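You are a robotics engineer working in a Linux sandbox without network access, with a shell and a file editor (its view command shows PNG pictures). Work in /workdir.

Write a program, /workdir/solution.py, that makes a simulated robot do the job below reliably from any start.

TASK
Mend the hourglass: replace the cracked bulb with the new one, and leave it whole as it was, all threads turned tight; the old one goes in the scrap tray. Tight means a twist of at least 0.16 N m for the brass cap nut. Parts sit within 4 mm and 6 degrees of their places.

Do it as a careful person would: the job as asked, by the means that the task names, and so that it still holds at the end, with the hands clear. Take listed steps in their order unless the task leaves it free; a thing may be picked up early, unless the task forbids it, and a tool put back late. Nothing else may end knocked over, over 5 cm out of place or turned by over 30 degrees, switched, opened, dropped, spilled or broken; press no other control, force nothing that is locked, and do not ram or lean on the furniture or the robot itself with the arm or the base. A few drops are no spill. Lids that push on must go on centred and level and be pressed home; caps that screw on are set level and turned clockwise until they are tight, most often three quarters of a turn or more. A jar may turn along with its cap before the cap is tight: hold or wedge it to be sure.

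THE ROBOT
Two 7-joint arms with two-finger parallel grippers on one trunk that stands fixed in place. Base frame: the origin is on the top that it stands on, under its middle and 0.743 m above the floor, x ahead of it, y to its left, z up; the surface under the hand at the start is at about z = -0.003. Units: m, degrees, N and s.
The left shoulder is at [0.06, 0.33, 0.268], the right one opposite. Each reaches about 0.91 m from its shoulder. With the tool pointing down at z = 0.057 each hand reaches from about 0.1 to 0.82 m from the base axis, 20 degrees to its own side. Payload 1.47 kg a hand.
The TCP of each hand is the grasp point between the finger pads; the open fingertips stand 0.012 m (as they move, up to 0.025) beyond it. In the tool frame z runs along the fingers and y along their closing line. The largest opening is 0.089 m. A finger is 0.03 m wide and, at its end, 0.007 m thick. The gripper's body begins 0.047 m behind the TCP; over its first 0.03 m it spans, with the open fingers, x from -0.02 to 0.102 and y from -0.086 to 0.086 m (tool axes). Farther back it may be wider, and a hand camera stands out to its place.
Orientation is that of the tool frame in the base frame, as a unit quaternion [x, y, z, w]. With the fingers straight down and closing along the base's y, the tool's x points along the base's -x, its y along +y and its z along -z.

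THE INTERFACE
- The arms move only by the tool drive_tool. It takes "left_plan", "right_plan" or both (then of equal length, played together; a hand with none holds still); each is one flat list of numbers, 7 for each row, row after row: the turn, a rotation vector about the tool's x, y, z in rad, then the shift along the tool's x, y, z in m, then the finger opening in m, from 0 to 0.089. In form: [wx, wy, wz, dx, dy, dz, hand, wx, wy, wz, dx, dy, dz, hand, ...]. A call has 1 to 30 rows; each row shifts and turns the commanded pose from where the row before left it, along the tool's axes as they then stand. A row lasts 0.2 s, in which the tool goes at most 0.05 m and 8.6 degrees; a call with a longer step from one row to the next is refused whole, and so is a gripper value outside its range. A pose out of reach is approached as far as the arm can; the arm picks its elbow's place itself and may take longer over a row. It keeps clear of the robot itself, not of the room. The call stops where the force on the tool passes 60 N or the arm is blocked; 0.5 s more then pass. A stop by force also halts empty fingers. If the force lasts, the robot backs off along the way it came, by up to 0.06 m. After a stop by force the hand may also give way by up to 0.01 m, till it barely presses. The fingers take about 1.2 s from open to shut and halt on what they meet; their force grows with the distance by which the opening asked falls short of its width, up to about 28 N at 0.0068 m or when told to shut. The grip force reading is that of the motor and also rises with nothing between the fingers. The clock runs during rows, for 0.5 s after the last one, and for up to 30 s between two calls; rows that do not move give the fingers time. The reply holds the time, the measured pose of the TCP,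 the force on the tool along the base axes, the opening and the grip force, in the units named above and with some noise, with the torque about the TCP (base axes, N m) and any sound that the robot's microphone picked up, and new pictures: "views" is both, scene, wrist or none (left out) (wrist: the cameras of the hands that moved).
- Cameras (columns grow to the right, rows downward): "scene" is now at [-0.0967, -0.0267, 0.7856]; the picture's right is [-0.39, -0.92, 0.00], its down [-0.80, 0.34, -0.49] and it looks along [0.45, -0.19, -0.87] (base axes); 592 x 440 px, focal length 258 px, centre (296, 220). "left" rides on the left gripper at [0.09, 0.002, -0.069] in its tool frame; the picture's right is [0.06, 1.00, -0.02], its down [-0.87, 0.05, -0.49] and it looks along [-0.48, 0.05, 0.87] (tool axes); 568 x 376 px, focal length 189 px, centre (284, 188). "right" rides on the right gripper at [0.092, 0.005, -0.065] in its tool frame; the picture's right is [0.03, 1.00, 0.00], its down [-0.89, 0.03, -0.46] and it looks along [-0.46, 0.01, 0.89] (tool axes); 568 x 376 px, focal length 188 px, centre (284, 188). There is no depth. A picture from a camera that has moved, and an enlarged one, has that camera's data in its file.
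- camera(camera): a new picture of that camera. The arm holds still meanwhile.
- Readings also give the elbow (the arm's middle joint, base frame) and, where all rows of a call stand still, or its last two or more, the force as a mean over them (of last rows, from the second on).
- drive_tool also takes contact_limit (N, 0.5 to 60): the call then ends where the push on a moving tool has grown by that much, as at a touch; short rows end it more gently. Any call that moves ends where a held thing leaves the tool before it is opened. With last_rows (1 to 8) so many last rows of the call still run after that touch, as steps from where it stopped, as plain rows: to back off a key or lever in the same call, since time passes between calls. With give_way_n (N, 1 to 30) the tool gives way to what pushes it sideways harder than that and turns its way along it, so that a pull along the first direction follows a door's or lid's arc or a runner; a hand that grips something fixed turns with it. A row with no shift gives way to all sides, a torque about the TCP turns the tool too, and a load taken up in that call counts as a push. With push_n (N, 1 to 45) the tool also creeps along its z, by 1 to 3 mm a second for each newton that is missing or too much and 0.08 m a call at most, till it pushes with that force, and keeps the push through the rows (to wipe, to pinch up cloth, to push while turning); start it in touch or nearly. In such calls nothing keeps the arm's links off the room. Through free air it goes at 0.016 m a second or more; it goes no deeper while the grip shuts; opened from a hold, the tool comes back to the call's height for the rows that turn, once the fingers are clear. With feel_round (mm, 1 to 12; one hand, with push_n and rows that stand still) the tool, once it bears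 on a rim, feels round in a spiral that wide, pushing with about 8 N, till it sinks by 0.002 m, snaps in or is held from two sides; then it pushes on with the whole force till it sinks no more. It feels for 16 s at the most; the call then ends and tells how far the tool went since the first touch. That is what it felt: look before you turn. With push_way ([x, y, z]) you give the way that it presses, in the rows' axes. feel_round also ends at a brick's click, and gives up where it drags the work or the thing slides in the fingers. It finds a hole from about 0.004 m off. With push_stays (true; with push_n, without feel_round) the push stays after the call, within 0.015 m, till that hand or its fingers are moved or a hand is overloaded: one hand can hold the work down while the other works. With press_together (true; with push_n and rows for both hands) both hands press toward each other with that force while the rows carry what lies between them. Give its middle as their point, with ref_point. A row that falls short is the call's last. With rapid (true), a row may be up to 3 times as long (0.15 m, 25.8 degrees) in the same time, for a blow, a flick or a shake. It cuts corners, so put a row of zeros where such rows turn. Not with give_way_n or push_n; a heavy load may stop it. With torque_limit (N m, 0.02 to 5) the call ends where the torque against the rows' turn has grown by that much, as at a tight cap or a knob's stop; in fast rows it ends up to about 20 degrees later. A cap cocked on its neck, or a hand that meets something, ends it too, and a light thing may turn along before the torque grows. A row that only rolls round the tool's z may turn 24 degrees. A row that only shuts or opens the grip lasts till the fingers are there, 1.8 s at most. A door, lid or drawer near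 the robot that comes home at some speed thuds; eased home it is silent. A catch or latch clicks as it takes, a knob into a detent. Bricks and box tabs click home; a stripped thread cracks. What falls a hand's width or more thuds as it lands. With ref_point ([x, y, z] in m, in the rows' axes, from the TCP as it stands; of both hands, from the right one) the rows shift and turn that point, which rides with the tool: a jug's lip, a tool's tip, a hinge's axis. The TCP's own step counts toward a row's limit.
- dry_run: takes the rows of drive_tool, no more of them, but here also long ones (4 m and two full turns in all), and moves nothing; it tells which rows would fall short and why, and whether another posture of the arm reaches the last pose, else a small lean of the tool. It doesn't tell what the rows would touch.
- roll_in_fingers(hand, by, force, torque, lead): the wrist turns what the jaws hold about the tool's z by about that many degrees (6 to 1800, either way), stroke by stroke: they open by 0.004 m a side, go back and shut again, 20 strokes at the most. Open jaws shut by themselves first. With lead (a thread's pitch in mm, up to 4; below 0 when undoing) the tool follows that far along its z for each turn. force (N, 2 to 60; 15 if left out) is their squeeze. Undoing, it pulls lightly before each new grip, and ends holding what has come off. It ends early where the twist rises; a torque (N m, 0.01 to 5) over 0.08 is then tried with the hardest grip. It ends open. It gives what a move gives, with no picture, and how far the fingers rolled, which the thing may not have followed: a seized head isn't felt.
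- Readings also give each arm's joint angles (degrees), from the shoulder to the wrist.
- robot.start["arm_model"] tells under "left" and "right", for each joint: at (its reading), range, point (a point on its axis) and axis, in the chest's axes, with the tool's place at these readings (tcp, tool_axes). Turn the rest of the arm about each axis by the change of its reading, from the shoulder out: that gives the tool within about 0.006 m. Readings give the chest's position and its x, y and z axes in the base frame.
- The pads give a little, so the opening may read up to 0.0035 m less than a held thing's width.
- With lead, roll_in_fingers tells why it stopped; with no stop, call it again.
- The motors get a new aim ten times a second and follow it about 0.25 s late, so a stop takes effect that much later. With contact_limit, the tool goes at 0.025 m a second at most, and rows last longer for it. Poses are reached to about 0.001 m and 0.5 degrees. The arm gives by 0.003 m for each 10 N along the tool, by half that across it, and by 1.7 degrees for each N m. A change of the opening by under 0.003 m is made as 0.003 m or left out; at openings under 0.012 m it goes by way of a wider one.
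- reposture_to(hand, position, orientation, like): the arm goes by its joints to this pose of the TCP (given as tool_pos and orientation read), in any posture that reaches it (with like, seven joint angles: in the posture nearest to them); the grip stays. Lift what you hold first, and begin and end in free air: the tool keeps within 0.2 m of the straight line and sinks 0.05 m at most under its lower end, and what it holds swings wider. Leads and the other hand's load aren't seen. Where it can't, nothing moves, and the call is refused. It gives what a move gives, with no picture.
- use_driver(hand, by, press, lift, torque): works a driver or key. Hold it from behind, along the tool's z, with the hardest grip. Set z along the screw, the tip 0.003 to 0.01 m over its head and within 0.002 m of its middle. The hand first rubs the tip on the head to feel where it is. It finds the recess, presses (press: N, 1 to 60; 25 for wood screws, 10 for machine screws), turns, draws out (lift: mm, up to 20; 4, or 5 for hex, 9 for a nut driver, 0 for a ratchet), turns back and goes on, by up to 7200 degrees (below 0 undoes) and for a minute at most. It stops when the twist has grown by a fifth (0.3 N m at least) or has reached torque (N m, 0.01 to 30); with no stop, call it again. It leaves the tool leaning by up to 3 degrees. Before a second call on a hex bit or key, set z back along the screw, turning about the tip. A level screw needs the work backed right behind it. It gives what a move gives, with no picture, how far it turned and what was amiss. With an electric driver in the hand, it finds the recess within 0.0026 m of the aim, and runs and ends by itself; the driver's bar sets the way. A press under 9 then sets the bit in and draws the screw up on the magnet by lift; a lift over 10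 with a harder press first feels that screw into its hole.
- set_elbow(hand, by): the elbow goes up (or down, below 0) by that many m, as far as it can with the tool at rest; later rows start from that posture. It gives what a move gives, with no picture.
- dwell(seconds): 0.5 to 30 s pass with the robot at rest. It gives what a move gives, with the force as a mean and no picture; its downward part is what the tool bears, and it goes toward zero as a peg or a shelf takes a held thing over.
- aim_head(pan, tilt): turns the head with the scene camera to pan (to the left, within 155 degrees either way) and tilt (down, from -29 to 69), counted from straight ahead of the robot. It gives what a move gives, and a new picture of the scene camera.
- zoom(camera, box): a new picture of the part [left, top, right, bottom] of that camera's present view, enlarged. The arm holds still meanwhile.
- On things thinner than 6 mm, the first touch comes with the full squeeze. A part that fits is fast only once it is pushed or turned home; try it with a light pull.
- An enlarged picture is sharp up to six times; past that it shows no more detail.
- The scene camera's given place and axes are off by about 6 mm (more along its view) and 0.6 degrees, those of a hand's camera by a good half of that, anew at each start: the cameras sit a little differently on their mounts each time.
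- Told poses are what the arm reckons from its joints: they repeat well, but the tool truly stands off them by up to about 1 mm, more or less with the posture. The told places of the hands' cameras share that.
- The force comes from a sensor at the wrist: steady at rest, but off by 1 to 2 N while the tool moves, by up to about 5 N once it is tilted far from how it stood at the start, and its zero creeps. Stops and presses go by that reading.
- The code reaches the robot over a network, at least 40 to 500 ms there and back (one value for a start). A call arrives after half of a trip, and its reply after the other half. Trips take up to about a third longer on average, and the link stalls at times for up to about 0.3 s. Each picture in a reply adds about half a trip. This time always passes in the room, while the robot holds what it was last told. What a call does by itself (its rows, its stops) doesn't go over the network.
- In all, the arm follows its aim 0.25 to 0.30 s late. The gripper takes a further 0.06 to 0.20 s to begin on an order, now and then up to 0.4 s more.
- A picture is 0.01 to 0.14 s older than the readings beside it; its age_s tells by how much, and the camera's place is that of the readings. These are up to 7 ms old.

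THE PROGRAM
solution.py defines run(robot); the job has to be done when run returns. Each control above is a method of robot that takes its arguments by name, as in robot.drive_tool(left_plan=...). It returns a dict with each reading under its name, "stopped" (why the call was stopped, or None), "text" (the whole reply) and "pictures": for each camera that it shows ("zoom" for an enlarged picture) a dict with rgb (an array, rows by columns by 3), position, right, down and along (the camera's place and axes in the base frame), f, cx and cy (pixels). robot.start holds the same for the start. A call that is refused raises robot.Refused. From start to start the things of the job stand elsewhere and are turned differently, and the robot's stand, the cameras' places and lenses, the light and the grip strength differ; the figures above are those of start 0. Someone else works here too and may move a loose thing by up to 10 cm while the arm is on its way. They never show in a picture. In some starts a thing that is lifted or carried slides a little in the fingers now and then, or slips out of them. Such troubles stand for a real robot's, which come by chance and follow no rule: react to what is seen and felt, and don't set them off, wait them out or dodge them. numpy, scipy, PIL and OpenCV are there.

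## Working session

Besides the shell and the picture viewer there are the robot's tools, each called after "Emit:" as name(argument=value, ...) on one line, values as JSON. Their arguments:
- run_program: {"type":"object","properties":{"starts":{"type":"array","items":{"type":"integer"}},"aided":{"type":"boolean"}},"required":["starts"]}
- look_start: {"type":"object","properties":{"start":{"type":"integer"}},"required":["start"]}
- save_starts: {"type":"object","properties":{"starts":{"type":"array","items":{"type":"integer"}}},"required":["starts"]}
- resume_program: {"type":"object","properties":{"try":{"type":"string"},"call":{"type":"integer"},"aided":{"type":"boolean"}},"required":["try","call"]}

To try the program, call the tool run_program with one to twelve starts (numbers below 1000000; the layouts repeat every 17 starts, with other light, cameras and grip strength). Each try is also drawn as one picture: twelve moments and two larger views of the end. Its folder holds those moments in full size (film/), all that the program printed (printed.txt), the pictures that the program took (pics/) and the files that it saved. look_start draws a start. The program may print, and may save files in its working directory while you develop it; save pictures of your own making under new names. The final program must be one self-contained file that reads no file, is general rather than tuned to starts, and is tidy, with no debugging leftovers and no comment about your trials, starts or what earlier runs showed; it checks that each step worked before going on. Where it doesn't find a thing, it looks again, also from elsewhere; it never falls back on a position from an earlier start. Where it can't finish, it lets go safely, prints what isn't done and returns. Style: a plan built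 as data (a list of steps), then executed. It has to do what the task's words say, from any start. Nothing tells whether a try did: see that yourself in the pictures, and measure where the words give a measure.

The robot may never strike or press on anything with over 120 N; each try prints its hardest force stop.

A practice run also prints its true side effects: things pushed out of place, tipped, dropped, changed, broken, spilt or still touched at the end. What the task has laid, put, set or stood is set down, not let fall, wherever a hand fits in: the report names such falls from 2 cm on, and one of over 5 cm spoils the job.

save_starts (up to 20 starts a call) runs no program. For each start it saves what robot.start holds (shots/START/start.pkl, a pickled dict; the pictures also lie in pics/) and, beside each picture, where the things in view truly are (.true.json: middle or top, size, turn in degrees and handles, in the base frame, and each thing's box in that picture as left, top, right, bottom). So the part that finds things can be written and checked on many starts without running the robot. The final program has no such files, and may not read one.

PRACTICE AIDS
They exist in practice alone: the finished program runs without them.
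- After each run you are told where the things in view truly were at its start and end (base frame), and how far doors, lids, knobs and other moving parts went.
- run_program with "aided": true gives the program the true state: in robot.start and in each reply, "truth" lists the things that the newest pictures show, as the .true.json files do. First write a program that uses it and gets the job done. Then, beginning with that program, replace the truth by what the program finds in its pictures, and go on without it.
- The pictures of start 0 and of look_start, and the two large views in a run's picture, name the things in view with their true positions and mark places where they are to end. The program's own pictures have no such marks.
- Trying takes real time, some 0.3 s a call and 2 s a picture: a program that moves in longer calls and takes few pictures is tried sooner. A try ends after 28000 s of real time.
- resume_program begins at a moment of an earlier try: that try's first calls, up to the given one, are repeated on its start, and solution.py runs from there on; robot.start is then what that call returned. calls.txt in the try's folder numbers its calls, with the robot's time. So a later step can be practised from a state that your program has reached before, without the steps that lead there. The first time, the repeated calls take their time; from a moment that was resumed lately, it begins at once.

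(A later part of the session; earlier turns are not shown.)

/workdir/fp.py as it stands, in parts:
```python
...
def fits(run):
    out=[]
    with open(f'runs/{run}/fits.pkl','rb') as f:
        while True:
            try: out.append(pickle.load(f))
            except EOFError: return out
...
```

Emit:
run_program(starts=[0,1,2,3,5,7,10,11,12,14,15,16], aided=true)

```text
start 0: the program ran to its end; ended at 565 s after 283 calls; force stops 0; side effects: hg old was dropped, not set down; hg nut1 was dropped, not set down; picture: runs/015_start0/film.png
truly, at the start (base frame, m): hourglass stand middle [0.311, -0.408, 0.088], turned -111.0 degrees; new bulb middle [0.336, -0.179, 0.066], turned 14.0 degrees; walnut top plate middle [0.311, -0.408, 0.176], turned -111.0 degrees; brass cap nut middle [0.361, -0.427, 0.18], turned -111.0 degrees; brass cap nut middle [0.303, -0.355, 0.18], turned -111.0 degrees; brass cap nut middle [0.27, -0.441, 0.18], turned -111.0 degrees; cracked bulb middle [0.311, -0.408, 0.087], turned -111.0 degrees; scrap top [0.243, 0.127, 0.001], turned -71.0 degrees; cork rest middle [0.252, -0.048, 0.005], turned -81.0 degrees; leaflet middle [0.573, -0.045, 0.124], turned -68.0 degrees; scrap tray middle [0.243, 0.127, 0.013], turned -71.0 degrees
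truly, at the end (base frame, m): hourglass stand middle [0.31, -0.408, 0.088], turned -110.0 degrees; new bulb middle [0.437, -0.357, 0.022], turned 81.0 degrees; cork collar middle [0.204, -0.514, 0.002], turned -151.0 degrees; walnut top plate middle [0.397, -0.524, 0.013], turned 98.0 degrees; brass cap nut middle [0.467, -0.468, 0.005], turned 29.0 degrees; brass cap nut middle [0.501, -0.418, 0.005], turned 30.0 degrees; cracked bulb middle [0.246, -0.039, 0.029], turned -57.0 degrees; scrap top [0.243, 0.127, 0.001], turned -71.0 degrees; aloe plant middle [0.697, -0.51, 0.145], turned -84.0 degrees; leaflet middle [0.573, -0.045, 0.124], turned -68.0 degrees; cork rest middle [0.217, -0.06, 0.005], turned -68.0 degrees; drilled log middle [0.221, 0.803, 0.03], turned -84.0 degrees; cane bundle middle [0.136, 0.793, 0.029], turned -84.0 degrees
The hourglass is mended.

start 1: the program ran to its end; ended at 772 s after 385 calls; force stops 0; side effects: hg old was dropped, not set down; hg nut0 was dropped, not set down; picture: runs/015_start1/film.png
truly, at the start (base frame, m): hourglass stand middle [0.237, -0.2, 0.078], turned -133.0 degrees; new bulb middle [0.378, -0.035, 0.058], turned -2.0 degrees; walnut top plate middle [0.237, -0.2, 0.158], turned -133.0 degrees; brass cap nut middle [0.272, -0.233, 0.162], turned -133.0 degrees; brass cap nut middle [0.248, -0.153, 0.162], turned -133.0 degrees; brass cap nut middle [0.191, -0.214, 0.162], turned -133.0 degrees; cracked bulb middle [0.237, -0.2, 0.077], turned -133.0 degrees; scrap top [0.288, 0.203, -0.001], turned -109.0 degrees; cork rest middle [0.308, -0.03, 0.003], turned -81.0 degrees; leaflet middle [0.566, -0.065, 0.12], turned -106.0 degrees
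truly, at the end (base frame, m): hourglass stand middle [0.264, -0.19, 0.078], turned -136.0 degrees; new bulb middle [0.435, 0.05, 0.018], turned -27.0 degrees; cork collar middle [0.296, -0.157, 0.026], turned -37.0 degrees; walnut top plate middle [0.375, -0.129, 0.019], turned -141.0 degrees; brass cap nut middle [0.217, 0.027, 0.003], turned 13.0 degrees; brass cap nut middle [0.195, -0.056, 0.003], turned 27.0 degrees; brass cap nut middle [0.42, -0.177, 0.004], turned 117.0 degrees; cracked bulb middle [0.351, 0.047, 0.018], turned -158.0 degrees; scrap top [0.288, 0.203, -0.001], turned -109.0 degrees; leaflet middle [0.566, -0.065, 0.12], turned -106.0 degrees; cork rest middle [0.307, -0.029, 0.003], turned -85.0 degrees; scrap tray middle [0.288, 0.203, 0.01], turned -109.0 degrees; aloe plant middle [0.607, -0.551, 0.143], turned -94.0 degrees
T339 the new bulb is nowhere to be seen
T385 the new bulb is nowhere to be seen
The hourglass is mended.

start 2: the program ran to its end; ended at 557 s after 310 calls; force stops 0; side effects: hg nut2 was dropped, not set down; picture: runs/015_start2/film.png
truly, at the start (base frame, m): hourglass stand middle [0.323, -0.112, 0.086], turned -99.0 degrees; new bulb middle [0.167, 0.083, 0.064], turned -36.0 degrees; walnut top plate middle [0.323, -0.112, 0.176], turned -99.0 degrees; brass cap nut middle [0.376, -0.121, 0.18], turned -99.0 degrees; brass cap nut middle [0.303, -0.062, 0.18], turned -99.0 degrees; brass cap nut middle [0.289, -0.155, 0.18], turned -99.0 degrees; cracked bulb middle [0.323, -0.112, 0.085], turned -99.0 degrees; scrap top [0.303, 0.28, -0.003], turned -91.0 degrees; leaflet middle [0.605, 0.085, 0.122], turned -106.0 degrees; cork rest middle [0.333, 0.101, 0.002], turned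 -52.0 degrees; scrap tray middle [0.303, 0.28, 0.009], turned -91.0 degrees
truly, at the end (base frame, m): hourglass stand middle [0.324, -0.102, 0.086], turned -91.0 degrees; new bulb middle [0.234, -0.012, 0.064], turned -24.0 degrees; walnut top plate middle [0.324, -0.103, 0.176], turned -91.0 degrees; brass cap nut middle [0.378, -0.103, 0.187], turned 176.0 degrees; brass cap nut middle [0.297, 0.05, 0.004], turned 131.0 degrees; brass cap nut middle [0.184, -0.122, 0.002], turned -80.0 degrees; cracked bulb middle [0.324, -0.102, 0.085], turned -91.0 degrees; scrap top [0.303, 0.28, -0.003], turned -91.0 degrees; cork rest middle [0.333, 0.101, 0.002], turned -52.0 degrees; aloe plant middle [0.627, -0.45, 0.141], turned -93.0 degrees; scrap tray middle [0.303, 0.28, 0.009], turned -91.0 degrees; leaflet middle [0.605, 0.085, 0.122], turned -106.0 degrees
T225 the top plate does not come up
T232 the top plate is no longer where it was seen
T247 the cork collar is no longer where it was seen
T254 the cork collar is no longer where it was seen
T266 the cracked bulb is no longer where it was seen
T280 the cracked bulb is no longer where it was seen
The hourglass is mended.

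start 3: the program ran to its end; ended at 616 s after 259 calls; force stops 0; side effects: hg old was dropped, not set down; hg nut0 was dropped, not set down; picture: runs/015_start3/film.png
truly, at the start (base frame, m): hourglass stand middle [0.332, -0.125, 0.089], turned -64.0 degrees; new bulb middle [0.234, 0.064, 0.066], turned -127.0 degrees; walnut top plate middle [0.332, -0.125, 0.182], turned -64.0 degrees; brass cap nut middle [0.383, -0.1, 0.187], turned -64.0 degrees; brass cap nut middle [0.286, -0.093, 0.187], turned -64.0 degrees; brass cap nut middle [0.328, -0.181, 0.187], turned -64.0 degrees; cracked bulb middle [0.332, -0.125, 0.088], turned -64.0 degrees; scrap top [0.269, 0.446, -0.003], turned -91.0 degrees; aloe plant middle [0.628, -0.289, 0.141], turned -91.0 degrees; leaflet middle [0.578, 0.214, 0.117], turned -94.0 degrees
truly, at the end (base frame, m): hourglass stand middle [0.331, -0.123, 0.089], turned -64.0 degrees; new bulb middle [0.45, -0.205, 0.02], turned 115.0 degrees; cork collar middle [0.356, -0.014, -0.001], turned 27.0 degrees; walnut top plate middle [0.123, -0.122, 0.01], turned -15.0 degrees; brass cap nut middle [0.373, 0.012, 0.002], turned -63.0 degrees; brass cap nut middle [0.412, 0.086, 0.002], turned 18.0 degrees; brass cap nut middle [-0.024, 0.152, 0.002], turned -136.0 degrees; cracked bulb middle [0.468, 0.446, 0.02], turned -32.0 degrees; aloe plant middle [0.628, -0.289, 0.141], turned -91.0 degrees; leaflet middle [0.578, 0.214, 0.117], turned -94.0 degrees
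The hourglass is mended.

start 5: the program ran to its end; ended at 603 s after 312 calls; force stops 0; side effects: hg old was dropped, not set down; hg nut0 was dropped, not set down; picture: runs/015_start5/film.png
truly, at the start (base frame, m): hourglass stand middle [0.227, -0.201, 0.083], turned -92.0 degrees; new bulb middle [0.264, -0.041, 0.062], turned -114.0 degrees; walnut top plate middle [0.227, -0.201, 0.17], turned -92.0 degrees; brass cap nut middle [0.279, -0.202, 0.174], turned -92.0 degrees; brass cap nut middle [0.202, -0.155, 0.174], turned -92.0 degrees; brass cap nut middle [0.199, -0.245, 0.174], turned -92.0 degrees; cracked bulb middle [0.227, -0.201, 0.082], turned -92.0 degrees; scrap top [0.314, 0.29, -0.003], turned -109.0 degrees; leaflet middle [0.6, 0.013, 0.125], turned -93.0 degrees; cork rest middle [0.319, 0.092, 0.001], turned -102.0 degrees
truly, at the end (base frame, m): 
T262 the left arm fell short (out of reach)
DROP new bulb unseen
The hourglass is mended.

start 7: the program ran to its end; ended at 533 s after 280 calls; force stops 0; side effects: hg old was dropped, not set down; hg nut2 was dropped, not set down; picture: runs/015_start7/film.png
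truly, at the start (base frame, m): hourglass stand middle [0.288, 0.044, 0.083], turned -69.0 degrees; new bulb middle [0.358, 0.288, 0.062], turned 169.0 degrees; walnut top plate middle [0.288, 0.044, 0.172], turned -69.0 degrees; brass cap nut middle [0.338, 0.063, 0.177], turned -69.0 degrees; brass cap nut middle [0.247, 0.078, 0.177], turned -69.0 degrees; brass cap nut middle [0.28, -0.008, 0.177], turned -69.0 degrees; cracked bulb middle [0.288, 0.044, 0.083], turned -69.0 degrees; scrap top [0.238, 0.472, -0.003], turned -85.0 degrees; leaflet middle [0.535, 0.27, 0.121], turned -86.0 degrees; cork rest middle [0.247, 0.248, 0.001], turned 89.0 degrees; scrap tray middle [0.238, 0.472, 0.008], turned -85.0 degrees; aloe plant middle [0.602, -0.261, 0.14], turned -91.0 degrees
truly, at the end (base frame, m): hourglass stand middle [0.288, 0.044, 0.083], turned -69.0 degrees; new bulb middle [0.358, 0.289, 0.062], turned 174.0 degrees; cork collar middle [0.447, -0.06, -0.002], turned -31.0 degrees; walnut top plate middle [0.18, -0.13, 0.009], turned -91.0 degrees; brass cap nut middle [0.404, 0.003, 0.001], turned -67.0 degrees; brass cap nut middle [0.381, -0.107, 0.001], turned 130.0 degrees; brass cap nut middle [0.323, -0.143, 0.001], turned 169.0 degrees; cracked bulb middle [0.38, 0.205, 0.018], turned -14.0 degrees; scrap top [0.238, 0.472, -0.003], turned -85.0 degrees; leaflet middle [0.54, 0.271, 0.121], turned -85.0 degrees; cork rest middle [0.247, 0.248, 0.001], turned 89.0 degrees; scrap tray middle [0.238, 0.472, 0.008], turned -85.0 degrees
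The hourglass is mended.

start 10: the program ran to its end; ended at 529 s after 284 calls; force stops 0; side effects: hg old was dropped, not set down; hg plate was dropped, not set down; picture: runs/015_start10/film.png
truly, at the start (base frame, m): hourglass stand middle [0.321, -0.139, 0.09], turned -66.0 degrees; new bulb middle [0.258, 0.085, 0.068], turned 100.0 degrees; walnut top plate middle [0.321, -0.139, 0.182], turned -66.0 degrees; brass cap nut middle [0.371, -0.117, 0.187], turned -66.0 degrees; brass cap nut middle [0.276, -0.107, 0.187], turned -66.0 degrees; brass cap nut middle [0.315, -0.194, 0.187], turned -66.0 degrees; cracked bulb middle [0.321, -0.139, 0.089], turned -66.0 degrees; scrap top [0.297, 0.377, 0.0], turned -80.0 degrees; leaflet middle [0.519, 0.193, 0.133], turned -90.0 degrees; cork rest middle [0.31, 0.176, 0.004], turned -116.0 degrees
truly, at the end (base frame, m): hourglass stand middle [0.321, -0.138, 0.09], turned -66.0 degrees; new bulb middle [0.366, 0.032, 0.022], turned 130.0 degrees; cork collar middle [0.338, 0.099, 0.001], turned -126.0 degrees; walnut top plate middle [0.45, 0.531, 0.013], turned 20.0 degrees; brass cap nut middle [0.071, -0.124, 0.006], turned -34.0 degrees; brass cap nut middle [0.221, -0.031, 0.005], turned 176.0 degrees; brass cap nut middle [0.165, -0.102, 0.006], turned 83.0 degrees; cracked bulb middle [0.285, 0.373, 0.026], turned -14.0 degrees; scrap top [0.289, 0.377, 0.0], turned -79.0 degrees; cork rest middle [0.31, 0.176, 0.004], turned -115.0 degrees; leaflet middle [0.519, 0.193, 0.133], turned -90.0 degrees; scrap tray middle [0.289, 0.377, 0.012], turned -79.0 degrees; aloe plant middle [0.636, -0.33, 0.143], turned -91.0 degrees
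The hourglass is mended.

start 11: the program ran to its end; ended at 566 s after 301 calls; force stops 0; side effects: hg old was dropped, not set down; hg nut0 was dropped, not set down; picture: runs/015_start11/film.png
truly, at the start (base frame, m): hourglass stand middle [0.359, -0.049, 0.089], turned -79.0 degrees; new bulb middle [0.4, 0.176, 0.068], turned 154.0 degrees; walnut top plate middle [0.359, -0.049, 0.178], turned -79.0 degrees; brass cap nut middle [0.412, -0.039, 0.183], turned -79.0 degrees; brass cap nut middle [0.324, -0.009, 0.183], turned -79.0 degrees; brass cap nut middle [0.342, -0.1, 0.183], turned -79.0 degrees; cracked bulb middle [0.359, -0.049, 0.088], turned -79.0 degrees; scrap top [0.301, 0.346, 0.002], turned -75.0 degrees; cork rest middle [0.301, 0.167, 0.006], turned -92.0 degrees; leaflet middle [0.559, 0.285, 0.125], turned -88.0 degrees; scrap tray middle [0.301, 0.346, 0.014], turned -75.0 degrees
truly, at the end (base frame, m): hourglass stand middle [0.358, -0.04, 0.089], turned -79.0 degrees; new bulb middle [0.597, -0.261, 0.024], turned 111.0 degrees; cork collar middle [0.566, -0.044, 0.004], turned -167.0 degrees; walnut top plate middle [0.202, -0.103, 0.015], turned -48.0 degrees; brass cap nut middle [0.2, 0.088, 0.007], turned -53.0 degrees; brass cap nut middle [0.285, -0.208, 0.007], turned 68.0 degrees; brass cap nut middle [0.19, -0.229, 0.008], turned 163.0 degrees; cracked bulb middle [0.631, -0.308, 0.024], turned 111.0 degrees; scrap top [0.301, 0.346, 0.002], turned -75.0 degrees; aloe plant middle [0.655, -0.357, 0.146], turned -90.0 degrees; cork rest middle [0.301, 0.167, 0.006], turned -92.0 degrees
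The hourglass is mended.

start 12: the program ran to its end; ended at 628 s after 381 calls; force stops 0; side effects: hg nut2 was dropped, not set down; picture: runs/015_start12/film.png
truly, at the start (base frame, m): hourglass stand middle [0.21, -0.053, 0.084], turned -139.0 degrees; new bulb middle [0.395, 0.128, 0.063], turned -61.0 degrees; walnut top plate middle [0.21, -0.053, 0.171], turned -139.0 degrees; brass cap nut middle [0.244, -0.093, 0.175], turned -139.0 degrees; brass cap nut middle [0.227, -0.004, 0.175], turned -139.0 degrees; brass cap nut middle [0.159, -0.063, 0.175], turned -139.0 degrees; cracked bulb middle [0.21, -0.053, 0.083], turned -139.0 degrees; scrap top [0.292, 0.404, -0.001], turned -84.0 degrees; cork rest middle [0.298, 0.18, 0.003], turned -90.0 degrees
truly, at the end (base frame, m): hourglass stand middle [0.209, -0.049, 0.084], turned -136.0 degrees; new bulb middle [0.395, 0.128, 0.063], turned -61.0 degrees; walnut top plate middle [0.207, -0.054, 0.189], turned -136.0 degrees; brass cap nut middle [0.035, -0.083, 0.003], turned -124.0 degrees; brass cap nut middle [0.221, -0.005, 0.193], turned -111.0 degrees; brass cap nut middle [0.298, -0.18, 0.003], turned 141.0 degrees; cracked bulb middle [0.209, -0.048, 0.083], turned -134.0 degrees; scrap top [0.292, 0.404, -0.001], turned -84.0 degrees; cork rest middle [0.298, 0.18, 0.003], turned -90.0 degrees; aloe plant middle [0.658, -0.326, 0.142], turned -90.0 degrees
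T226 the stand is nowhere to be seen
T255 the stand is nowhere to be seen
T289 the stand is nowhere to be seen
T322 the stand is nowhere to be seen
T352 the stand is nowhere to be seen
T381 the stand is nowhere to be seen
The hourglass is mended.

start 14: the program ran to its end; ended at 502 s after 265 calls; force stops 0; side effects: hg old was dropped, not set down; the hand isn't clear of hg base; hg collar was dropped, not set down; picture: runs/015_start14/film.png
truly, at the start (base frame, m): hourglass stand middle [0.316, 0.166, 0.079], turned -58.0 degrees; new bulb middle [0.336, 0.278, 0.059], turned -79.0 degrees; walnut top plate middle [0.316, 0.166, 0.161], turned -58.0 degrees; brass cap nut middle [0.358, 0.192, 0.165], turned -58.0 degrees; brass cap nut middle [0.273, 0.189, 0.165], turned -58.0 degrees; brass cap nut middle [0.318, 0.117, 0.165], turned -58.0 degrees; cracked bulb middle [0.316, 0.166, 0.078], turned -58.0 degrees; leaflet middle [0.581, 0.314, 0.123], turned -78.0 degrees; scrap tray middle [0.204, 0.521, 0.011], turned -100.0 degrees
truly, at the end (base frame, m): hourglass stand middle [0.315, 0.165, 0.079], turned -59.0 degrees; new bulb middle [0.398, 0.184, 0.018], turned 19.0 degrees; cork collar middle [0.432, 0.046, 0.0], turned -94.0 degrees; walnut top plate middle [0.28, -0.128, 0.01], turned -91.0 degrees; brass cap nut middle [0.413, 0.086, 0.003], turned -43.0 degrees; brass cap nut middle [0.383, -0.031, 0.003], turned 76.0 degrees; brass cap nut middle [0.248, 0.002, 0.003], turned -71.0 degrees; cracked bulb middle [0.451, 0.278, 0.018], turned -16.0 degrees; scrap top [0.204, 0.521, -0.001], turned -100.0 degrees; leaflet middle [0.581, 0.314, 0.123], turned -78.0 degrees; cork rest middle [0.197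, 0.331, 0.003], turned -67.0 degrees; scrap tray middle [0.204, 0.521, 0.011], turned -100.0 degrees; aloe plant middle [0.621, -0.178, 0.143], turned -87.0 degrees
The hourglass is mended.

start 15: the program ran to its end; ended at 549 s after 283 calls; force stops 0; side effects: hg old was dropped, not set down; picture: runs/015_start15/film.png
truly, at the start (base frame, m): hourglass stand middle [0.213, -0.026, 0.09], turned -77.0 degrees; new bulb middle [0.145, 0.095, 0.067], turned -67.0 degrees; walnut top plate middle [0.213, -0.026, 0.182], turned -77.0 degrees; brass cap nut middle [0.267, -0.014, 0.186], turned -77.0 degrees; brass cap nut middle [0.176, 0.015, 0.186], turned -77.0 degrees; brass cap nut middle [0.197, -0.079, 0.186], turned -77.0 degrees; cracked bulb middle [0.213, -0.026, 0.089], turned -77.0 degrees; scrap top [0.249, 0.442, -0.001], turned -88.0 degrees; leaflet middle [0.528, 0.279, 0.129], turned -95.0 degrees; cork rest middle [0.238, 0.256, 0.004], turned -75.0 degrees; scrap tray middle [0.249, 0.442, 0.012], turned -88.0 degrees
truly, at the end (base frame, m): hourglass stand middle [0.212, -0.025, 0.09], turned -77.0 degrees; new bulb middle [0.144, 0.097, 0.067], turned -63.0 degrees; cork collar middle [0.306, 0.16, 0.001], turned 169.0 degrees; walnut top plate middle [0.424, -0.073, 0.012], turned -155.0 degrees; brass cap nut middle [0.303, -0.219, 0.005], turned -143.0 degrees; brass cap nut middle [0.278, -0.173, 0.004], turned 174.0 degrees; cracked bulb middle [0.125, -0.007, 0.038], turned -169.0 degrees; scrap top [0.249, 0.442, -0.001], turned -88.0 degrees; cork rest middle [0.238, 0.256, 0.004], turned -75.0 degrees; scrap tray middle [0.249, 0.442, 0.012], turned -88.0 degrees; leaflet middle [0.528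, 0.279, 0.129], turned -95.0 degrees
The hourglass is mended.

start 16: the program ran to its end; ended at 705 s after 349 calls; force stops 0; side effects: none; picture: runs/015_start16/film.png
truly, at the start (base frame, m): hourglass stand middle [0.235, -0.276, 0.076], turned -119.0 degrees; new bulb middle [0.41, -0.196, 0.056], turned 150.0 degrees; walnut top plate middle [0.235, -0.276, 0.158], turned -119.0 degrees; brass cap nut middle [0.279, -0.3, 0.162], turned -119.0 degrees; brass cap nut middle [0.235, -0.226, 0.162], turned -119.0 degrees; brass cap nut middle [0.193, -0.301, 0.162], turned -119.0 degrees; cracked bulb middle [0.235, -0.276, 0.075], turned -119.0 degrees; scrap top [0.293, 0.162, -0.005], turned -108.0 degrees; cork rest middle [0.264, 0.001, -0.001], turned -107.0 degrees; aloe plant middle [0.578, -0.556, 0.139], turned -96.0 degrees; leaflet middle [0.527, 0.125, 0.118], turned -101.0 degrees
truly, at the end (base frame, m): hourglass stand middle [0.274, -0.207, 0.076], turned -118.0 degrees; new bulb middle [0.409, -0.192, 0.056], turned 153.0 degrees; walnut top plate middle [0.274, -0.207, 0.158], turned -118.0 degrees; brass cap nut middle [0.236, -0.165, 0.162], turned 155.0 degrees; brass cap nut middle [0.272, -0.157, 0.162], turned -118.0 degrees; brass cap nut middle [0.232, -0.233, 0.168], turned 159.0 degrees; cracked bulb middle [0.274, -0.207, 0.075], turned -118.0 degrees; scrap top [0.293, 0.162, -0.005], turned -108.0 degrees; cork rest middle [0.264, 0.001, -0.001], turned -107.0 degrees; leaflet middle [0.527, 0.125, 0.118], turned -101.0 degrees; aloe plant middle [0.578, -0.556, 0.139], turned -96.0 degrees; scrap tray middle [0.293, 0.162, 0.008], turned -108.0 degrees
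T119 the hand has no room to turn the second cap nut
T124 the hand has no room to turn the second cap nut
T195 the top plate does not come up
T217 the top plate does not come up
T223 the cork collar is no longer where it was seen
T230 the cork collar is no longer where it was seen
T244 the cracked bulb is no longer where it was seen
T258 something is in the way of the fingers at the cracked bulb
T292 the stand is nowhere to be seen
The hourglass is mended.
```

```bash
cd /workdir
for s in 0 1 2 3 5 7 10 11 12 14 15 16; do echo "== $s"; grep -h DROP runs/015_start$s/log.txt | sed -E 's/ +/ /g; s/DROP //; s/cap nut/nut/' | cut -d' ' -f2,4- ; done; ls runs/014_start6 runs/015_start5; ls runs | tr '\n' ' '
```

```text
== 0
76 first nut from [ 0.4561 -0.5102 0.2127] to [0.41, -0.538, 0.007] tilt 86 d 0.054 stand 0.163
127 second nut from [ 0.4711 -0.4641 0.1351] to [0.467, -0.468, 0.005] tilt 0 d 0.006 stand 0.167
178 third nut from [ 0.4846 -0.4041 0.214 ] to [0.481, -0.397, 0.005] tilt 0 d 0.008 stand 0.172
200 top plate from [ 0.3034 -0.5341 0.2038] to [0.397, -0.524, 0.013] tilt 180 d 0.094 stand 0.145
224 cork collar from [ 0.2288 -0.5846 0.2033] to [0.204, -0.514, 0.002] tilt 0 d 0.075 stand 0.150
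250 cracked bulb from [0.3198 0.0527 0.1966] to [0.246, -0.039, 0.029] tilt 81 d 0.118 stand 0.374
279 new bulb from [ 0.3442 -0.3183 0.2025] to [0.437, -0.357, 0.022] tilt 90 d 0.101 stand 0.137
== 1
113 first nut from [0.2141 0.0302 0.1616] to [0.217, 0.027, 0.003] tilt 0 d 0.004 stand 0.225
167 second nut from [ 0.1997 -0.0601 0.1608] to [0.195, -0.056, 0.003] tilt 136 d 0.006 stand 0.153
225 third nut from [ 0.3416 -0.0745 0.1973] to [0.414, -0.156, 0.003] tilt 136 d 0.109 stand 0.154
248 top plate from [ 0.401 -0.0632 0.1761] to [0.363, -0.118, 0.025] tilt 14 d 0.067 stand 0.123
269 cork collar from [ 0.3386 -0.1084 0.1781] to [0.295, -0.157, 0.033] tilt 155 d 0.065 stand 0.046
294 cracked bulb from [ 0.3257 -0.0249 0.1798] to [0.351, 0.047, 0.018] tilt 90 d 0.076 stand 0.253
== 2
84 first nut from [ 0.3123 -0.0779 0.214 ] to [0.376, -0.121, 0.187] tilt 0 d 0.077 stand 0.055
141 second nut from [ 0.2289 -0.0005 0.2126] to [0.297, 0.05, 0.004] tilt 90 d 0.085 stand 0.165
206 third nut from [ 0.1849 -0.1215 0.1489] to [0.184, -0.122, 0.002] tilt 0 d 0.001 stand 0.144
306 new bulb from [ 0.2731 -0.0534 0.2282] to [0.234, -0.012, 0.064] tilt 0 d 0.057 stand 0.127
== 3
75 first nut from [0.3639 0.06 0.2185] to [0.373, 0.012, 0.002] tilt 0 d 0.049 stand 0.142
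116 second nut from [0.3643 0.0903 0.2214] to [0.412, 0.086, 0.002] tilt 136 d 0.048 stand 0.224
157 third nut from [0.3692 0.0185 0.2206] to [0.365, -0.073, 0.187] tilt 0 d 0.092 stand 0.060
180 top plate from [ 0.139 -0.1047 0.1181] to [0.123, -0.122, 0.01] tilt 0 d 0.024 stand 0.208
202 cork collar from [0.3617 0.0118 0.2208] to [0.356, -0.014, -0.001] tilt 180 d 0.026 stand 0.112
226 cracked bulb from [0.365 0.3762 0.216 ] to [0.468, 0.446, 0.02] tilt 90 d 0.124 stand 0.585
254 new bulb from [ 0.331 -0.1225 0.2227] to [0.45, -0.205, 0.02] tilt 90 d 0.145 stand 0.145
== 5
103 first nut from [ 0.3733 -0.0625 0.2096] to [0.361, -0.108, 0.002] tilt 180 d 0.047 stand 0.124
157 second nut from [ 0.3804 -0.0284 0.2088] to [0.473, -0.077, 0.003] tilt 90 d 0.105 stand 0.234
216 third nut from [ 0.3801 -0.0298 0.2084] to [0.411, -0.05, 0.003] tilt 90 d 0.037 stand 0.202
238 top plate from [ 0.1951 -0.0242 0.1984] to [0.113, -0.105, 0.009] tilt 180 d 0.115 stand 0.176
261 cork collar from [0.224 0.0229 0.1983] to [0.16, -0.204, -0.001] tilt 180 d 0.236 stand 0.107
283 cracked bulb from [0.3086 0.2905 0.1228] to [0.313, 0.276, 0.022] tilt 90 d 0.015 stand 0.470
== 7
76 first nut from [ 0.3696 -0.0351 0.21 ] to [0.404, 0.003, 0.001] tilt 0 d 0.051 stand 0.123
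125 second nut from [ 0.38 -0.1054 0.1695] to [0.381, -0.107, 0.001] tilt 0 d 0.002 stand 0.178
177 third nut from [ 0.3199 -0.1351 0.2499] to [0.323, -0.143, 0.001] tilt 0 d 0.008 stand 0.191
200 top plate from [ 0.2 -0.1201 0.1248] to [0.18, -0.13, 0.009] tilt 0 d 0.022 stand 0.205
220 cork collar from [ 0.4406 -0.0605 0.1624] to [0.447, -0.06, -0.002] tilt 180 d 0.006 stand 0.190
245 cracked bulb from [0.3558 0.2126 0.1911] to [0.38, 0.205, 0.018] tilt 90 d 0.025 stand 0.185
276 new bulb from [0.3575 0.2889 0.2004] to [0.358, 0.289, 0.062] tilt 0 d 0.001 stand 0.254
== 10
76 first nut from [ 0.2151 -0.0305 0.2193] to [0.071, -0.124, 0.006] tilt 90 d 0.172 stand 0.251
125 second nut from [ 0.2164 -0.0297 0.2201] to [0.221, -0.031, 0.005] tilt 137 d 0.005 stand 0.147
179 third nut from [ 0.1853 -0.1046 0.2195] to [0.165, -0.102, 0.006] tilt 90 d 0.020 stand 0.159
200 top plate from [0.4416 0.5399 0.2555] to [0.45, 0.531, 0.013] tilt 0 d 0.012 stand 0.680
223 cork collar from [0.2894 0.0006 0.2091] to [0.338, 0.099, 0.001] tilt 0 d 0.110 stand 0.237
249 cracked bulb from [0.2977 0.3739 0.0584] to [0.285, 0.373, 0.026] tilt 90 d 0.013 stand 0.512
280 new bulb from [ 0.3148 -0.0969 0.2093] to [0.366, 0.032, 0.022] tilt 90 d 0.139 stand 0.175
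== 11
82 first nut from [0.2152 0.074 0.2149] to [0.2, 0.088, 0.007] tilt 136 d 0.021 stand 0.209
143 second nut from [ 0.2895 -0.2099 0.2171] to [0.285, -0.208, 0.007] tilt 0 d 0.005 stand 0.179
200 third nut from [ 0.271 -0.1126 0.2181] to [0.342, -0.094, 0.189] tilt 0 d 0.073 stand 0.053
221 top plate from [ 0.1847 -0.1198 0.1854] to [0.202, -0.103, 0.015] tilt 0 d 0.024 stand 0.168
242 cork collar from [ 0.4991 -0.0608 0.131 ] to [0.499, -0.071, 0.004] tilt 0 d 0.010 stand 0.142
267 cracked bulb from [ 0.3724 -0.0077 0.1971] to [0.432, -0.073, 0.039] tilt 111 d 0.088 stand 0.079
296 new bulb from [ 0.3597 -0.0401 0.2053] to [0.597, -0.261, 0.024] tilt 90 d 0.324 stand 0.324
== 12
73 first nut from [ 0.275 -0.1946 0.2078] to [0.035, -0.083, 0.003] tilt 0 d 0.265 stand 0.177
121 second nut from [ 0.2544 -0.0721 0.2091] to [0.231, 0.001, 0.18] tilt 0 d 0.077 stand 0.058
168 third nut from [ 0.2764 -0.1941 0.054 ] to [0.298, -0.18, 0.003] tilt 180 d 0.026 stand 0.158
192 top plate from [ 0.2657 -0.0712 0.2115] to [0.207, -0.054, 0.189] tilt 0 d 0.061 stand 0.005
== 14
71 first nut from [0.4099 0.0296 0.1962] to [0.413, 0.086, 0.003] tilt 0 d 0.056 stand 0.125
114 second nut from [0.4104 0.0154 0.1985] to [0.383, -0.031, 0.003] tilt 137 d 0.054 stand 0.209
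162 third nut from [0.2301 0.0002 0.1962] to [0.248, 0.002, 0.003] tilt 0 d 0.018 stand 0.177
183 top plate from [ 0.2891 -0.1193 0.0455] to [0.28, -0.128, 0.01] tilt 0 d 0.013 stand 0.295
207 cork collar from [0.4402 0.0154 0.1792] to [0.432, 0.046, 0.0] tilt 0 d 0.032 stand 0.167
232 cracked bulb from [0.3397 0.3089 0.1793] to [0.435, 0.271, 0.018] tilt 90 d 0.103 stand 0.160
261 new bulb from [0.335 0.2809 0.1879] to [0.398, 0.184, 0.018] tilt 90 d 0.116 stand 0.085
== 15
79 first nut from [ 0.2752 -0.1963 0.2214] to [0.303, -0.219, 0.005] tilt 90 d 0.036 stand 0.213
131 second nut from [ 0.2409 -0.0727 0.2207] to [0.19, -0.005, 0.186] tilt 0 d 0.085 stand 0.032
179 third nut from [ 0.3056 -0.1499 0.2192] to [0.278, -0.173, 0.004] tilt 137 d 0.036 stand 0.163
202 top plate from [ 0.3743 -0.0488 0.2222] to [0.424, -0.073, 0.012] tilt 180 d 0.055 stand 0.218
223 cork collar from [0.3304 0.0338 0.2091] to [0.306, 0.16, 0.001] tilt 180 d 0.129 stand 0.208
250 cracked bulb from [ 0.2404 -0.0017 0.2195] to [0.125, -0.007, 0.038] tilt 111 d 0.115 stand 0.088
278 new bulb from [0.1459 0.0942 0.1186] to [0.144, 0.097, 0.067] tilt 0 d 0.003 stand 0.140
== 16
111 first nut from [ 0.2003 -0.0893 0.1945] to [0.239, -0.164, 0.162] tilt 0 d 0.084 stand 0.056
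178 third nut from [ 0.2178 -0.1609 0.1972] to [0.231, -0.234, 0.168] tilt 0 d 0.074 stand 0.053
344 new bulb from [ 0.4097 -0.1942 0.16 ] to [0.409, -0.192, 0.056] tilt 0 d 0.002 stand 0.136
runs/014_start6:
calls.txt
film
film.png
fits.pkl
log.txt
pics
printed.txt
solution.py
state00.pkl
state01.pkl
state02.pkl
state03.pkl
state04.pkl
state05.pkl
state06.pkl
state07.pkl
state08.pkl
state09.pkl

runs/015_start5:
calls.txt
drop103.pkl
drop157.pkl
drop216.pkl
drop238.pkl
drop261.pkl
drop283.pkl
drop312.pkl
film
film.png
fits.pkl
log.txt
pics
printed.txt
solution.py
state00.pkl
state01.pkl
state02.pkl
state03.pkl
state04.pkl
state05.pkl
state06.pkl
state07.pkl
state08.pkl
state09.pkl
state10.pkl
002_start10 004_start10 005_start10 006_start10 007_start10 007_start27 007_start44 008_start0 008_start1 008_start10 008_start14 008_start8 008_start9 009_start14 010_start17 010_start18 010_start19 010_start20 010_start21 010_start22 010_start23 010_start24 010_start25 010_start26 010_start28 010_start33 011_start22 011_start26 011_start27 011_start29 011_start30 011_start31 011_start32 011_start33 012_start0 012_start1 012_start27 012_start7 012_start8 012_start9 013_start8 013_start9 014_start1 014_start11 014_start12 014_start13 014_start15 014_start16 014_start2 014_start27 014_start3 014_start5 014_start6 014_start9 015_start0 015_start1 015_start10 015_start11 015_start12 015_start14 015_start15 015_start16 015_start2 015_start3 015_start5 015_start7 
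```

```bash
cd /workdir && for r in 012_start8 013_start8 014_start6; do echo "== $r"; grep -hE "TROUBLE|STEP|SOUND" runs/$r/log.txt | cut -c1-150 | head -40; done; grep -l "slipped" runs/*/log.txt; grep -h SOUND runs/015_start0/log.txt | cut -c1-200
```

```text
== 012_start8
   2    0.0 STEP 0 look over the table real 1
   8    9.5 STEP 1 choose the working arm real 17
   9   16.2 STEP 2 measure the hourglass real 21
  30   45.9 STEP 3 make room to work real 63
  48   70.3 STEP 4 take off the first cap nut real 115
  79  149.8 STEP 5 take off the second cap nut real 263
 110  228.3 STEP 6 take off the third cap nut real 407
 139  305.7 STEP 7 take off the top plate real 540
 158  335.8 STEP 8 take off the cork collar real 573
 177  366.3 STEP 9 put the cracked bulb in the scrap tray real 607
 198  409.0 STEP 10 put in the new bulb real 652
 228  463.4 STEP 11 put on the cork collar real 712
 258  508.3 STEP 12 put on the top plate real 756
 285  551.2 STEP 13 screw on the first cap nut real 801
 324  633.7 STEP 14 screw on the second cap nut real 922
 339  655.6 SOUND ['heard: thud']
 339  655.6 TROUBLE the second cap nut slipped out of the fingers
 412  782.3 TROUBLE the second cap nut does not take the thread
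 453  856.3 TROUBLE the fingers lost the second cap nut
 462  873.1 TROUBLE the fingers lost the second cap nut
== 013_start8
== 014_start6
   2    0.0 STEP 0 look over the table real 1
   9   10.6 STEP 1 choose the working arm real 23
  10   16.7 STEP 2 measure the hourglass real 27
  32   50.9 STEP 3 make room to work real 75
  52   83.6 STEP 4 take off the first cap nut real 132
  85  168.0 STEP 5 take off the second cap nut real 284
 119  251.3 STEP 6 take off the third cap nut real 427
 148  326.5 SOUND ['heard: thud']
 148  326.5 TROUBLE the third cap nut slipped out of the fingers
 150  329.5 STEP 7 take off the top plate real 552
 170  357.7 STEP 8 take off the cork collar real 587
 187  387.2 STEP 9 put the cracked bulb in the scrap tray real 622
 206  419.7 TROUBLE the cracked bulb slipped out of the fingers
 223  443.4 TROUBLE the cracked bulb is nowhere to be seen
 239  464.9 TROUBLE the cracked bulb is nowhere to be seen
 255  486.3 TROUBLE the cracked bulb is nowhere to be seen
runs/012_start8/log.txt
runs/014_start6/log.txt
  70  148.8 SOUND ['heard: thud']
 121  261.2 SOUND ['heard: thud']
 172  371.9 SOUND ['heard: thud']
 218  445.7 SOUND ['heard: thud']
 245  504.2 SOUND ['heard: thud']
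 275  554.3 SOUND ['heard: thud']
```

```bash
cd /workdir && for s in 0 1 5 16 11; do echo "== $s"; grep -hE "\| rise|STEP [4-7]" runs/015_start$s/log.txt | sed -E 's/.*STEP ([0-9]).*/S\1/; s/.*stand (0\.[0-9]+).*moved (\[[^]]*\]).*\| rise ([0-9.]+) (err \[[^]]*\])?.*/\1 mv\2 r\3 \4/; s/ +/ /g' | tr '\n' ';' | cut -c1-1500; echo; done
```

```text
== 0
S4;0.60 mv[0.2 0.1 0. ] r0.8 err [-0.4 0. -0.4];0.60 mv[0. 0. 0.] r1.5 err [-0.2 0.1 -0.7];0.60 mv[-0. -0.2 0. ] r2.3 err [-0.3 -0.2 -0.9];0.62 mv[0.2 0. 0. ] r3.0 err [-0.3 -0.4 -0.1];0.58 mv[ 0.2 -0. 0. ] r3.8 err [-0.2 0.6 -0.3];0.62 mv[-0.3 -0.2 0. ] r4.5 err [-0. 0.6 -0.6];S5;0.53 mv[-0.2 -0.1 0. ] r0.8 err [-0.2 -0.2 -0.4];0.53 mv[-0. 0. 0.] r1.5 err [-0.3 -0.3 -0.7];0.52 mv[0.1 0. 0. ] r2.3 err [-0.3 -0.2 -0.9];0.49 mv[0.1 0.3 0. ] r3.0 err [-0.1 -0.2 -0.1];0.51 mv[ 0.1 -0.3 0. ] r3.8 err [ 0. 0.1 -0.3];0.49 mv[-0.1 0.2 0. ] r4.5 err [-0.1 -0.3 -0.6];S6;0.48 mv[-0.4 -0.2 0. ] r0.8 err [ 0.3 0.5 -0.4];0.49 mv[-0.8 -0.2 0. ] r1.5 err [ 0.3 0.8 -0.7];0.48 mv[-0.1 -0.1 0. ] r2.3 err [ 0.8 -0.9 -0.9];0.47 mv[-0.4 0.2 0. ] r3.0 err [ 0.6 0.1 -0.1];0.47 mv[-0.2 0.1 0. ] r3.8 err [ 0.6 -0.3 -0.3];0.47 mv[-0.3 0.2 0. ] r4.5 err [ 0.3 -0.1 -0.6];S7;

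== 1
S4;0.51 mv[0.1 0.3 0. ] r0.8 err [-0.6 0. -0.2];0.52 mv[-0.1 0.1 0. ] r1.5 err [-0.6 0.3 -0.5];0.56 mv[ 0.1 -0.1 0. ] r2.3 err [-0.8 0.3 -0.8];0.53 mv[0. 0.2 0. ] r3.0 err [-0.6 0.2 -0.1];0.56 mv[-0.2 -0.3 0. ] r3.8 err [-0.8 0.1 -0.4];0.53 mv[ 1. -0.6 0. ] r4.5 err [-1. 1.9 -0.7];0.51 mv[ 0.4 -0.5 0. ] r4.5 err [-0.7 0.7 -1.7];S5;0.57 mv[-0.6 -0.2 0. ] r0.8 err [-0.2 0.1 -0.2];0.59 mv[ 0.1 -0. 0. ] r1.5 err [-0.4 -0.2 -0.5];0.61 mv[-0.2 0. 0. ] r2.3 err [-0.2 -0.2 -0.8];0.57 mv[0.1 0.1 0. ] r3.0 err [-0.2 -0.3 -0.1];0.57 mv[-0.2 0.8 0. ] r3.8 err [-0.3 -1.1 -0.4];0.57 mv[0.5 0.4 0. ] r4.5 err [-0.8 -0.2 -0.7];0.48 mv[-0.2 -0.3 0. ] r4.5 err [ 0.1 0.2 -1.7];S6;0.57 mv[ 0.1 -0.2 0. ] r0.8 err [-0.2 0.6 -0.2];0.58 mv[-0.1 -0.1 0. ] r1.5 err [-0.1 0.3 -0.5];0.55 mv[-0.2 0.1 0. ] r2.3 err [-0.1 -0.8 -0.8];0.58 mv[-0.9 0.1 0. ] r3.0 err [ 0.7 -0.7 -0.1];0.58 mv[-0.2 0. 0. ] r3.8 err [-0.2 -0.6 -0.4];0.59 mv[-1.6 0.8 0. ] r4.5 err [ 1.6 -1.4 -0.7];0.54 mv[ 0.2 -0.1 0. ] r4.5 err [-0. -0.4 -1.7];S7;

== 5
S4;0.57 mv[-0.3 0.4 0. ] r0.8 err [-0.2 -0.2 -0.8];0.59 mv[ 0.1 -0.1 0. ] r1.5 err [-0.5 0.1 -1. ];0.58 mv[-0.1 0.1 0. ] r2.3 err [-0.4 0.3 -0.3];0.59 mv[0. 0. 0.] r3.0 err [-0.5 0.4 -0.5];0.62 mv[0.3 0.1 0. ] r3.8 err [-0.5 0.5 -0.7];0.61 mv[0.2 0.1 0. ] r4.5 err [-0.2 0.5 -1. ];0.53 mv[-0.1 -0.2 0. ] r4.5 err [-0. 0.6 -2. ];S5;0.51 mv[0.1 0.2 0. ] r0.8 err [-0.2 -0.5 -0.8];0.52 mv[-0.3 0.3 0. ] r1.5 err [-0. -0.3 -1. ];0.50 mv[ 0.2 -0.2 0. ] r2.3 err [-0. 0.2 -0.3];0.51 mv[0.2 0.2 0. ] r3.0 err [ 0.2 -0. -0.5];0.52 mv[ 0. -0.2 0. ] r3.8 err [ 0.4 0.2 -0.7];0.52 mv[0.1 0.4 0. ] r4.5 err [ 0.5 -1. -1. ];0.46 mv[-0.3 -0.2 0. ] r4.5 err [ 0.7 -0.5 -2. ];S6;0.56 mv[-0.2 0.3 0. ] r0.8 err [-0.1 -0.2 -0.8];0.56 mv[-0.6 0. 0. ] r1.5 err [ 0.1 -0.1 -1. ];0.58 mv[ 0.3 -0.1 0. ] r2.3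 err [-0.2 0.8 -0.3];0.58 mv[-0.5 -0.2 0. ] r3.0 err [ 0.3 0.6 -0.5];0.56 mv[0.1 0.1 0. ] r3.8 err [ 0.7 0.4 -0.7];0.55 mv[-0.6 -0.7 0. ] r4.5 err [ 0.8 0.5 -1. ];0.48 mv[-0.3 -0.3 0. ] r4.5 err [ 0.3 0.7 -2. ];S7;

== 16
S4;0.51 mv[-0.1 0.4 0. ] r0.8 err [ 0.6 0.7 -0.5];0.52 mv[0.3 0.1 0. ] r1.5 err [-0.5 1.1 -0.7];0.51 mv[0. 0.1 0. ] r2.3 err [ 0.1 1.7 -1. ];0.50 mv[0. 0. 0.] r3.0 err [ 0.1 1.7 -1.3];0.47 mv[0.4 0.1 0. ] r3.8 err [-0.9 0.8 -0.6];0.53 mv[-0.1 -0.3 0. ] r4.5 err [ 0.6 2.1 -0.9];0.49 mv[ 0. -0.3 0. ] r4.5 err [ 0.3 1.4 -1.9];S5;S6;0.53 mv[0.2 0.2 0. ] r0.8 err [ 0.9 1.6 -0.5];0.55 mv[-0.1 -0.2 0. ] r1.5 err [ 1. 0.9 -0.7];0.55 mv[-0.5 0.1 0. ] r2.3 err [ 0.9 0.8 -1. ];0.52 mv[-0.4 -0.1 0. ] r3.0 err [ 1.5 0.8 -1.3];0.52 mv[-0.1 0.1 0. ] r3.8 err [ 1.1 0.7 -0.6];0.52 mv[-0. 0.1 0. ] r4.5 err [ 1.1 0.6 -0.9];0.52 mv[-0.2 0.2 0. ] r4.5 err [ 1.1 0.7 -1.9];S7;

== 11
S4;0.49 mv[-0.7 0. 0. ] r0.8 err [-0.1 0.3 -0.4];0.47 mv[0. 0.2 0. ] r1.5 err [-0.8 -0.6 -0.6];0.50 mv[ 0.2 -0.2 0. ] r2.3 err [-0.8 -0.3 -0.8];0.49 mv[-0.6 0.1 0. ] r3.0 err [ 0.5 -0.7 -1. ];0.48 mv[-0. -0.1 0. ] r3.8 err [-0.2 -0.4 -1.3];0.50 mv[0. 0.1 0. ] r4.5 err [-0.2 0.4 -0.5];0.45 mv[-0.4 -0.1 0. ] r4.5 err [-0.2 0.4 -1.5];S5;0.44 mv[0.6 0.3 0. ] r0.8 err [-0. -1. -0.4];0.44 mv[-0.3 0.1 0. ] r1.5 err [ 0.8 -0.5 -0.6];0.44 mv[-0. -0.2 0. ] r2.3 err [ 0.6 0.6 -0.8];0.44 mv[-0.3 1.4 0. ] r3.0 err [ 0.5 -1.6 -1. ];0.45 mv[0.2 0.1 0. ] r3.8 err [ 0.3 -0.1 -1.3];0.46 mv[0.3 0.8 0. ] r4.5 err [-0.5 -0.9 -0.5];0.37 mv[0.4 1.4 0. ] r4.5 err [-0. -0.9 -1.5];S6;0.49 mv[-0.3 0.6 0. ] r0.8 err [ 0.6 -0.4 -0.4];0.47 mv[0.4 0.3 0. ] r1.5 err [-0.6 0.1 -0.6];0.49 mv[-0.1 0. 0. ] r2.3 err [ 0.1 0.3 -0.8];0.52 mv[ 0.1 -0. 0. ] r3.0 err [ 0. 0.4 -1. ];0.49 mv[-0.4 0.1 0. ] r3.8 err [ 1.2 0.3 -1.3];0.51 mv[-0.2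 0.3 0. ] r4.5 err [ 1. -0.7 -0.5];0.43 mv[0.2 0.2 0. ] r4.5 err [-0. -0.4 -1.5];S7;
```

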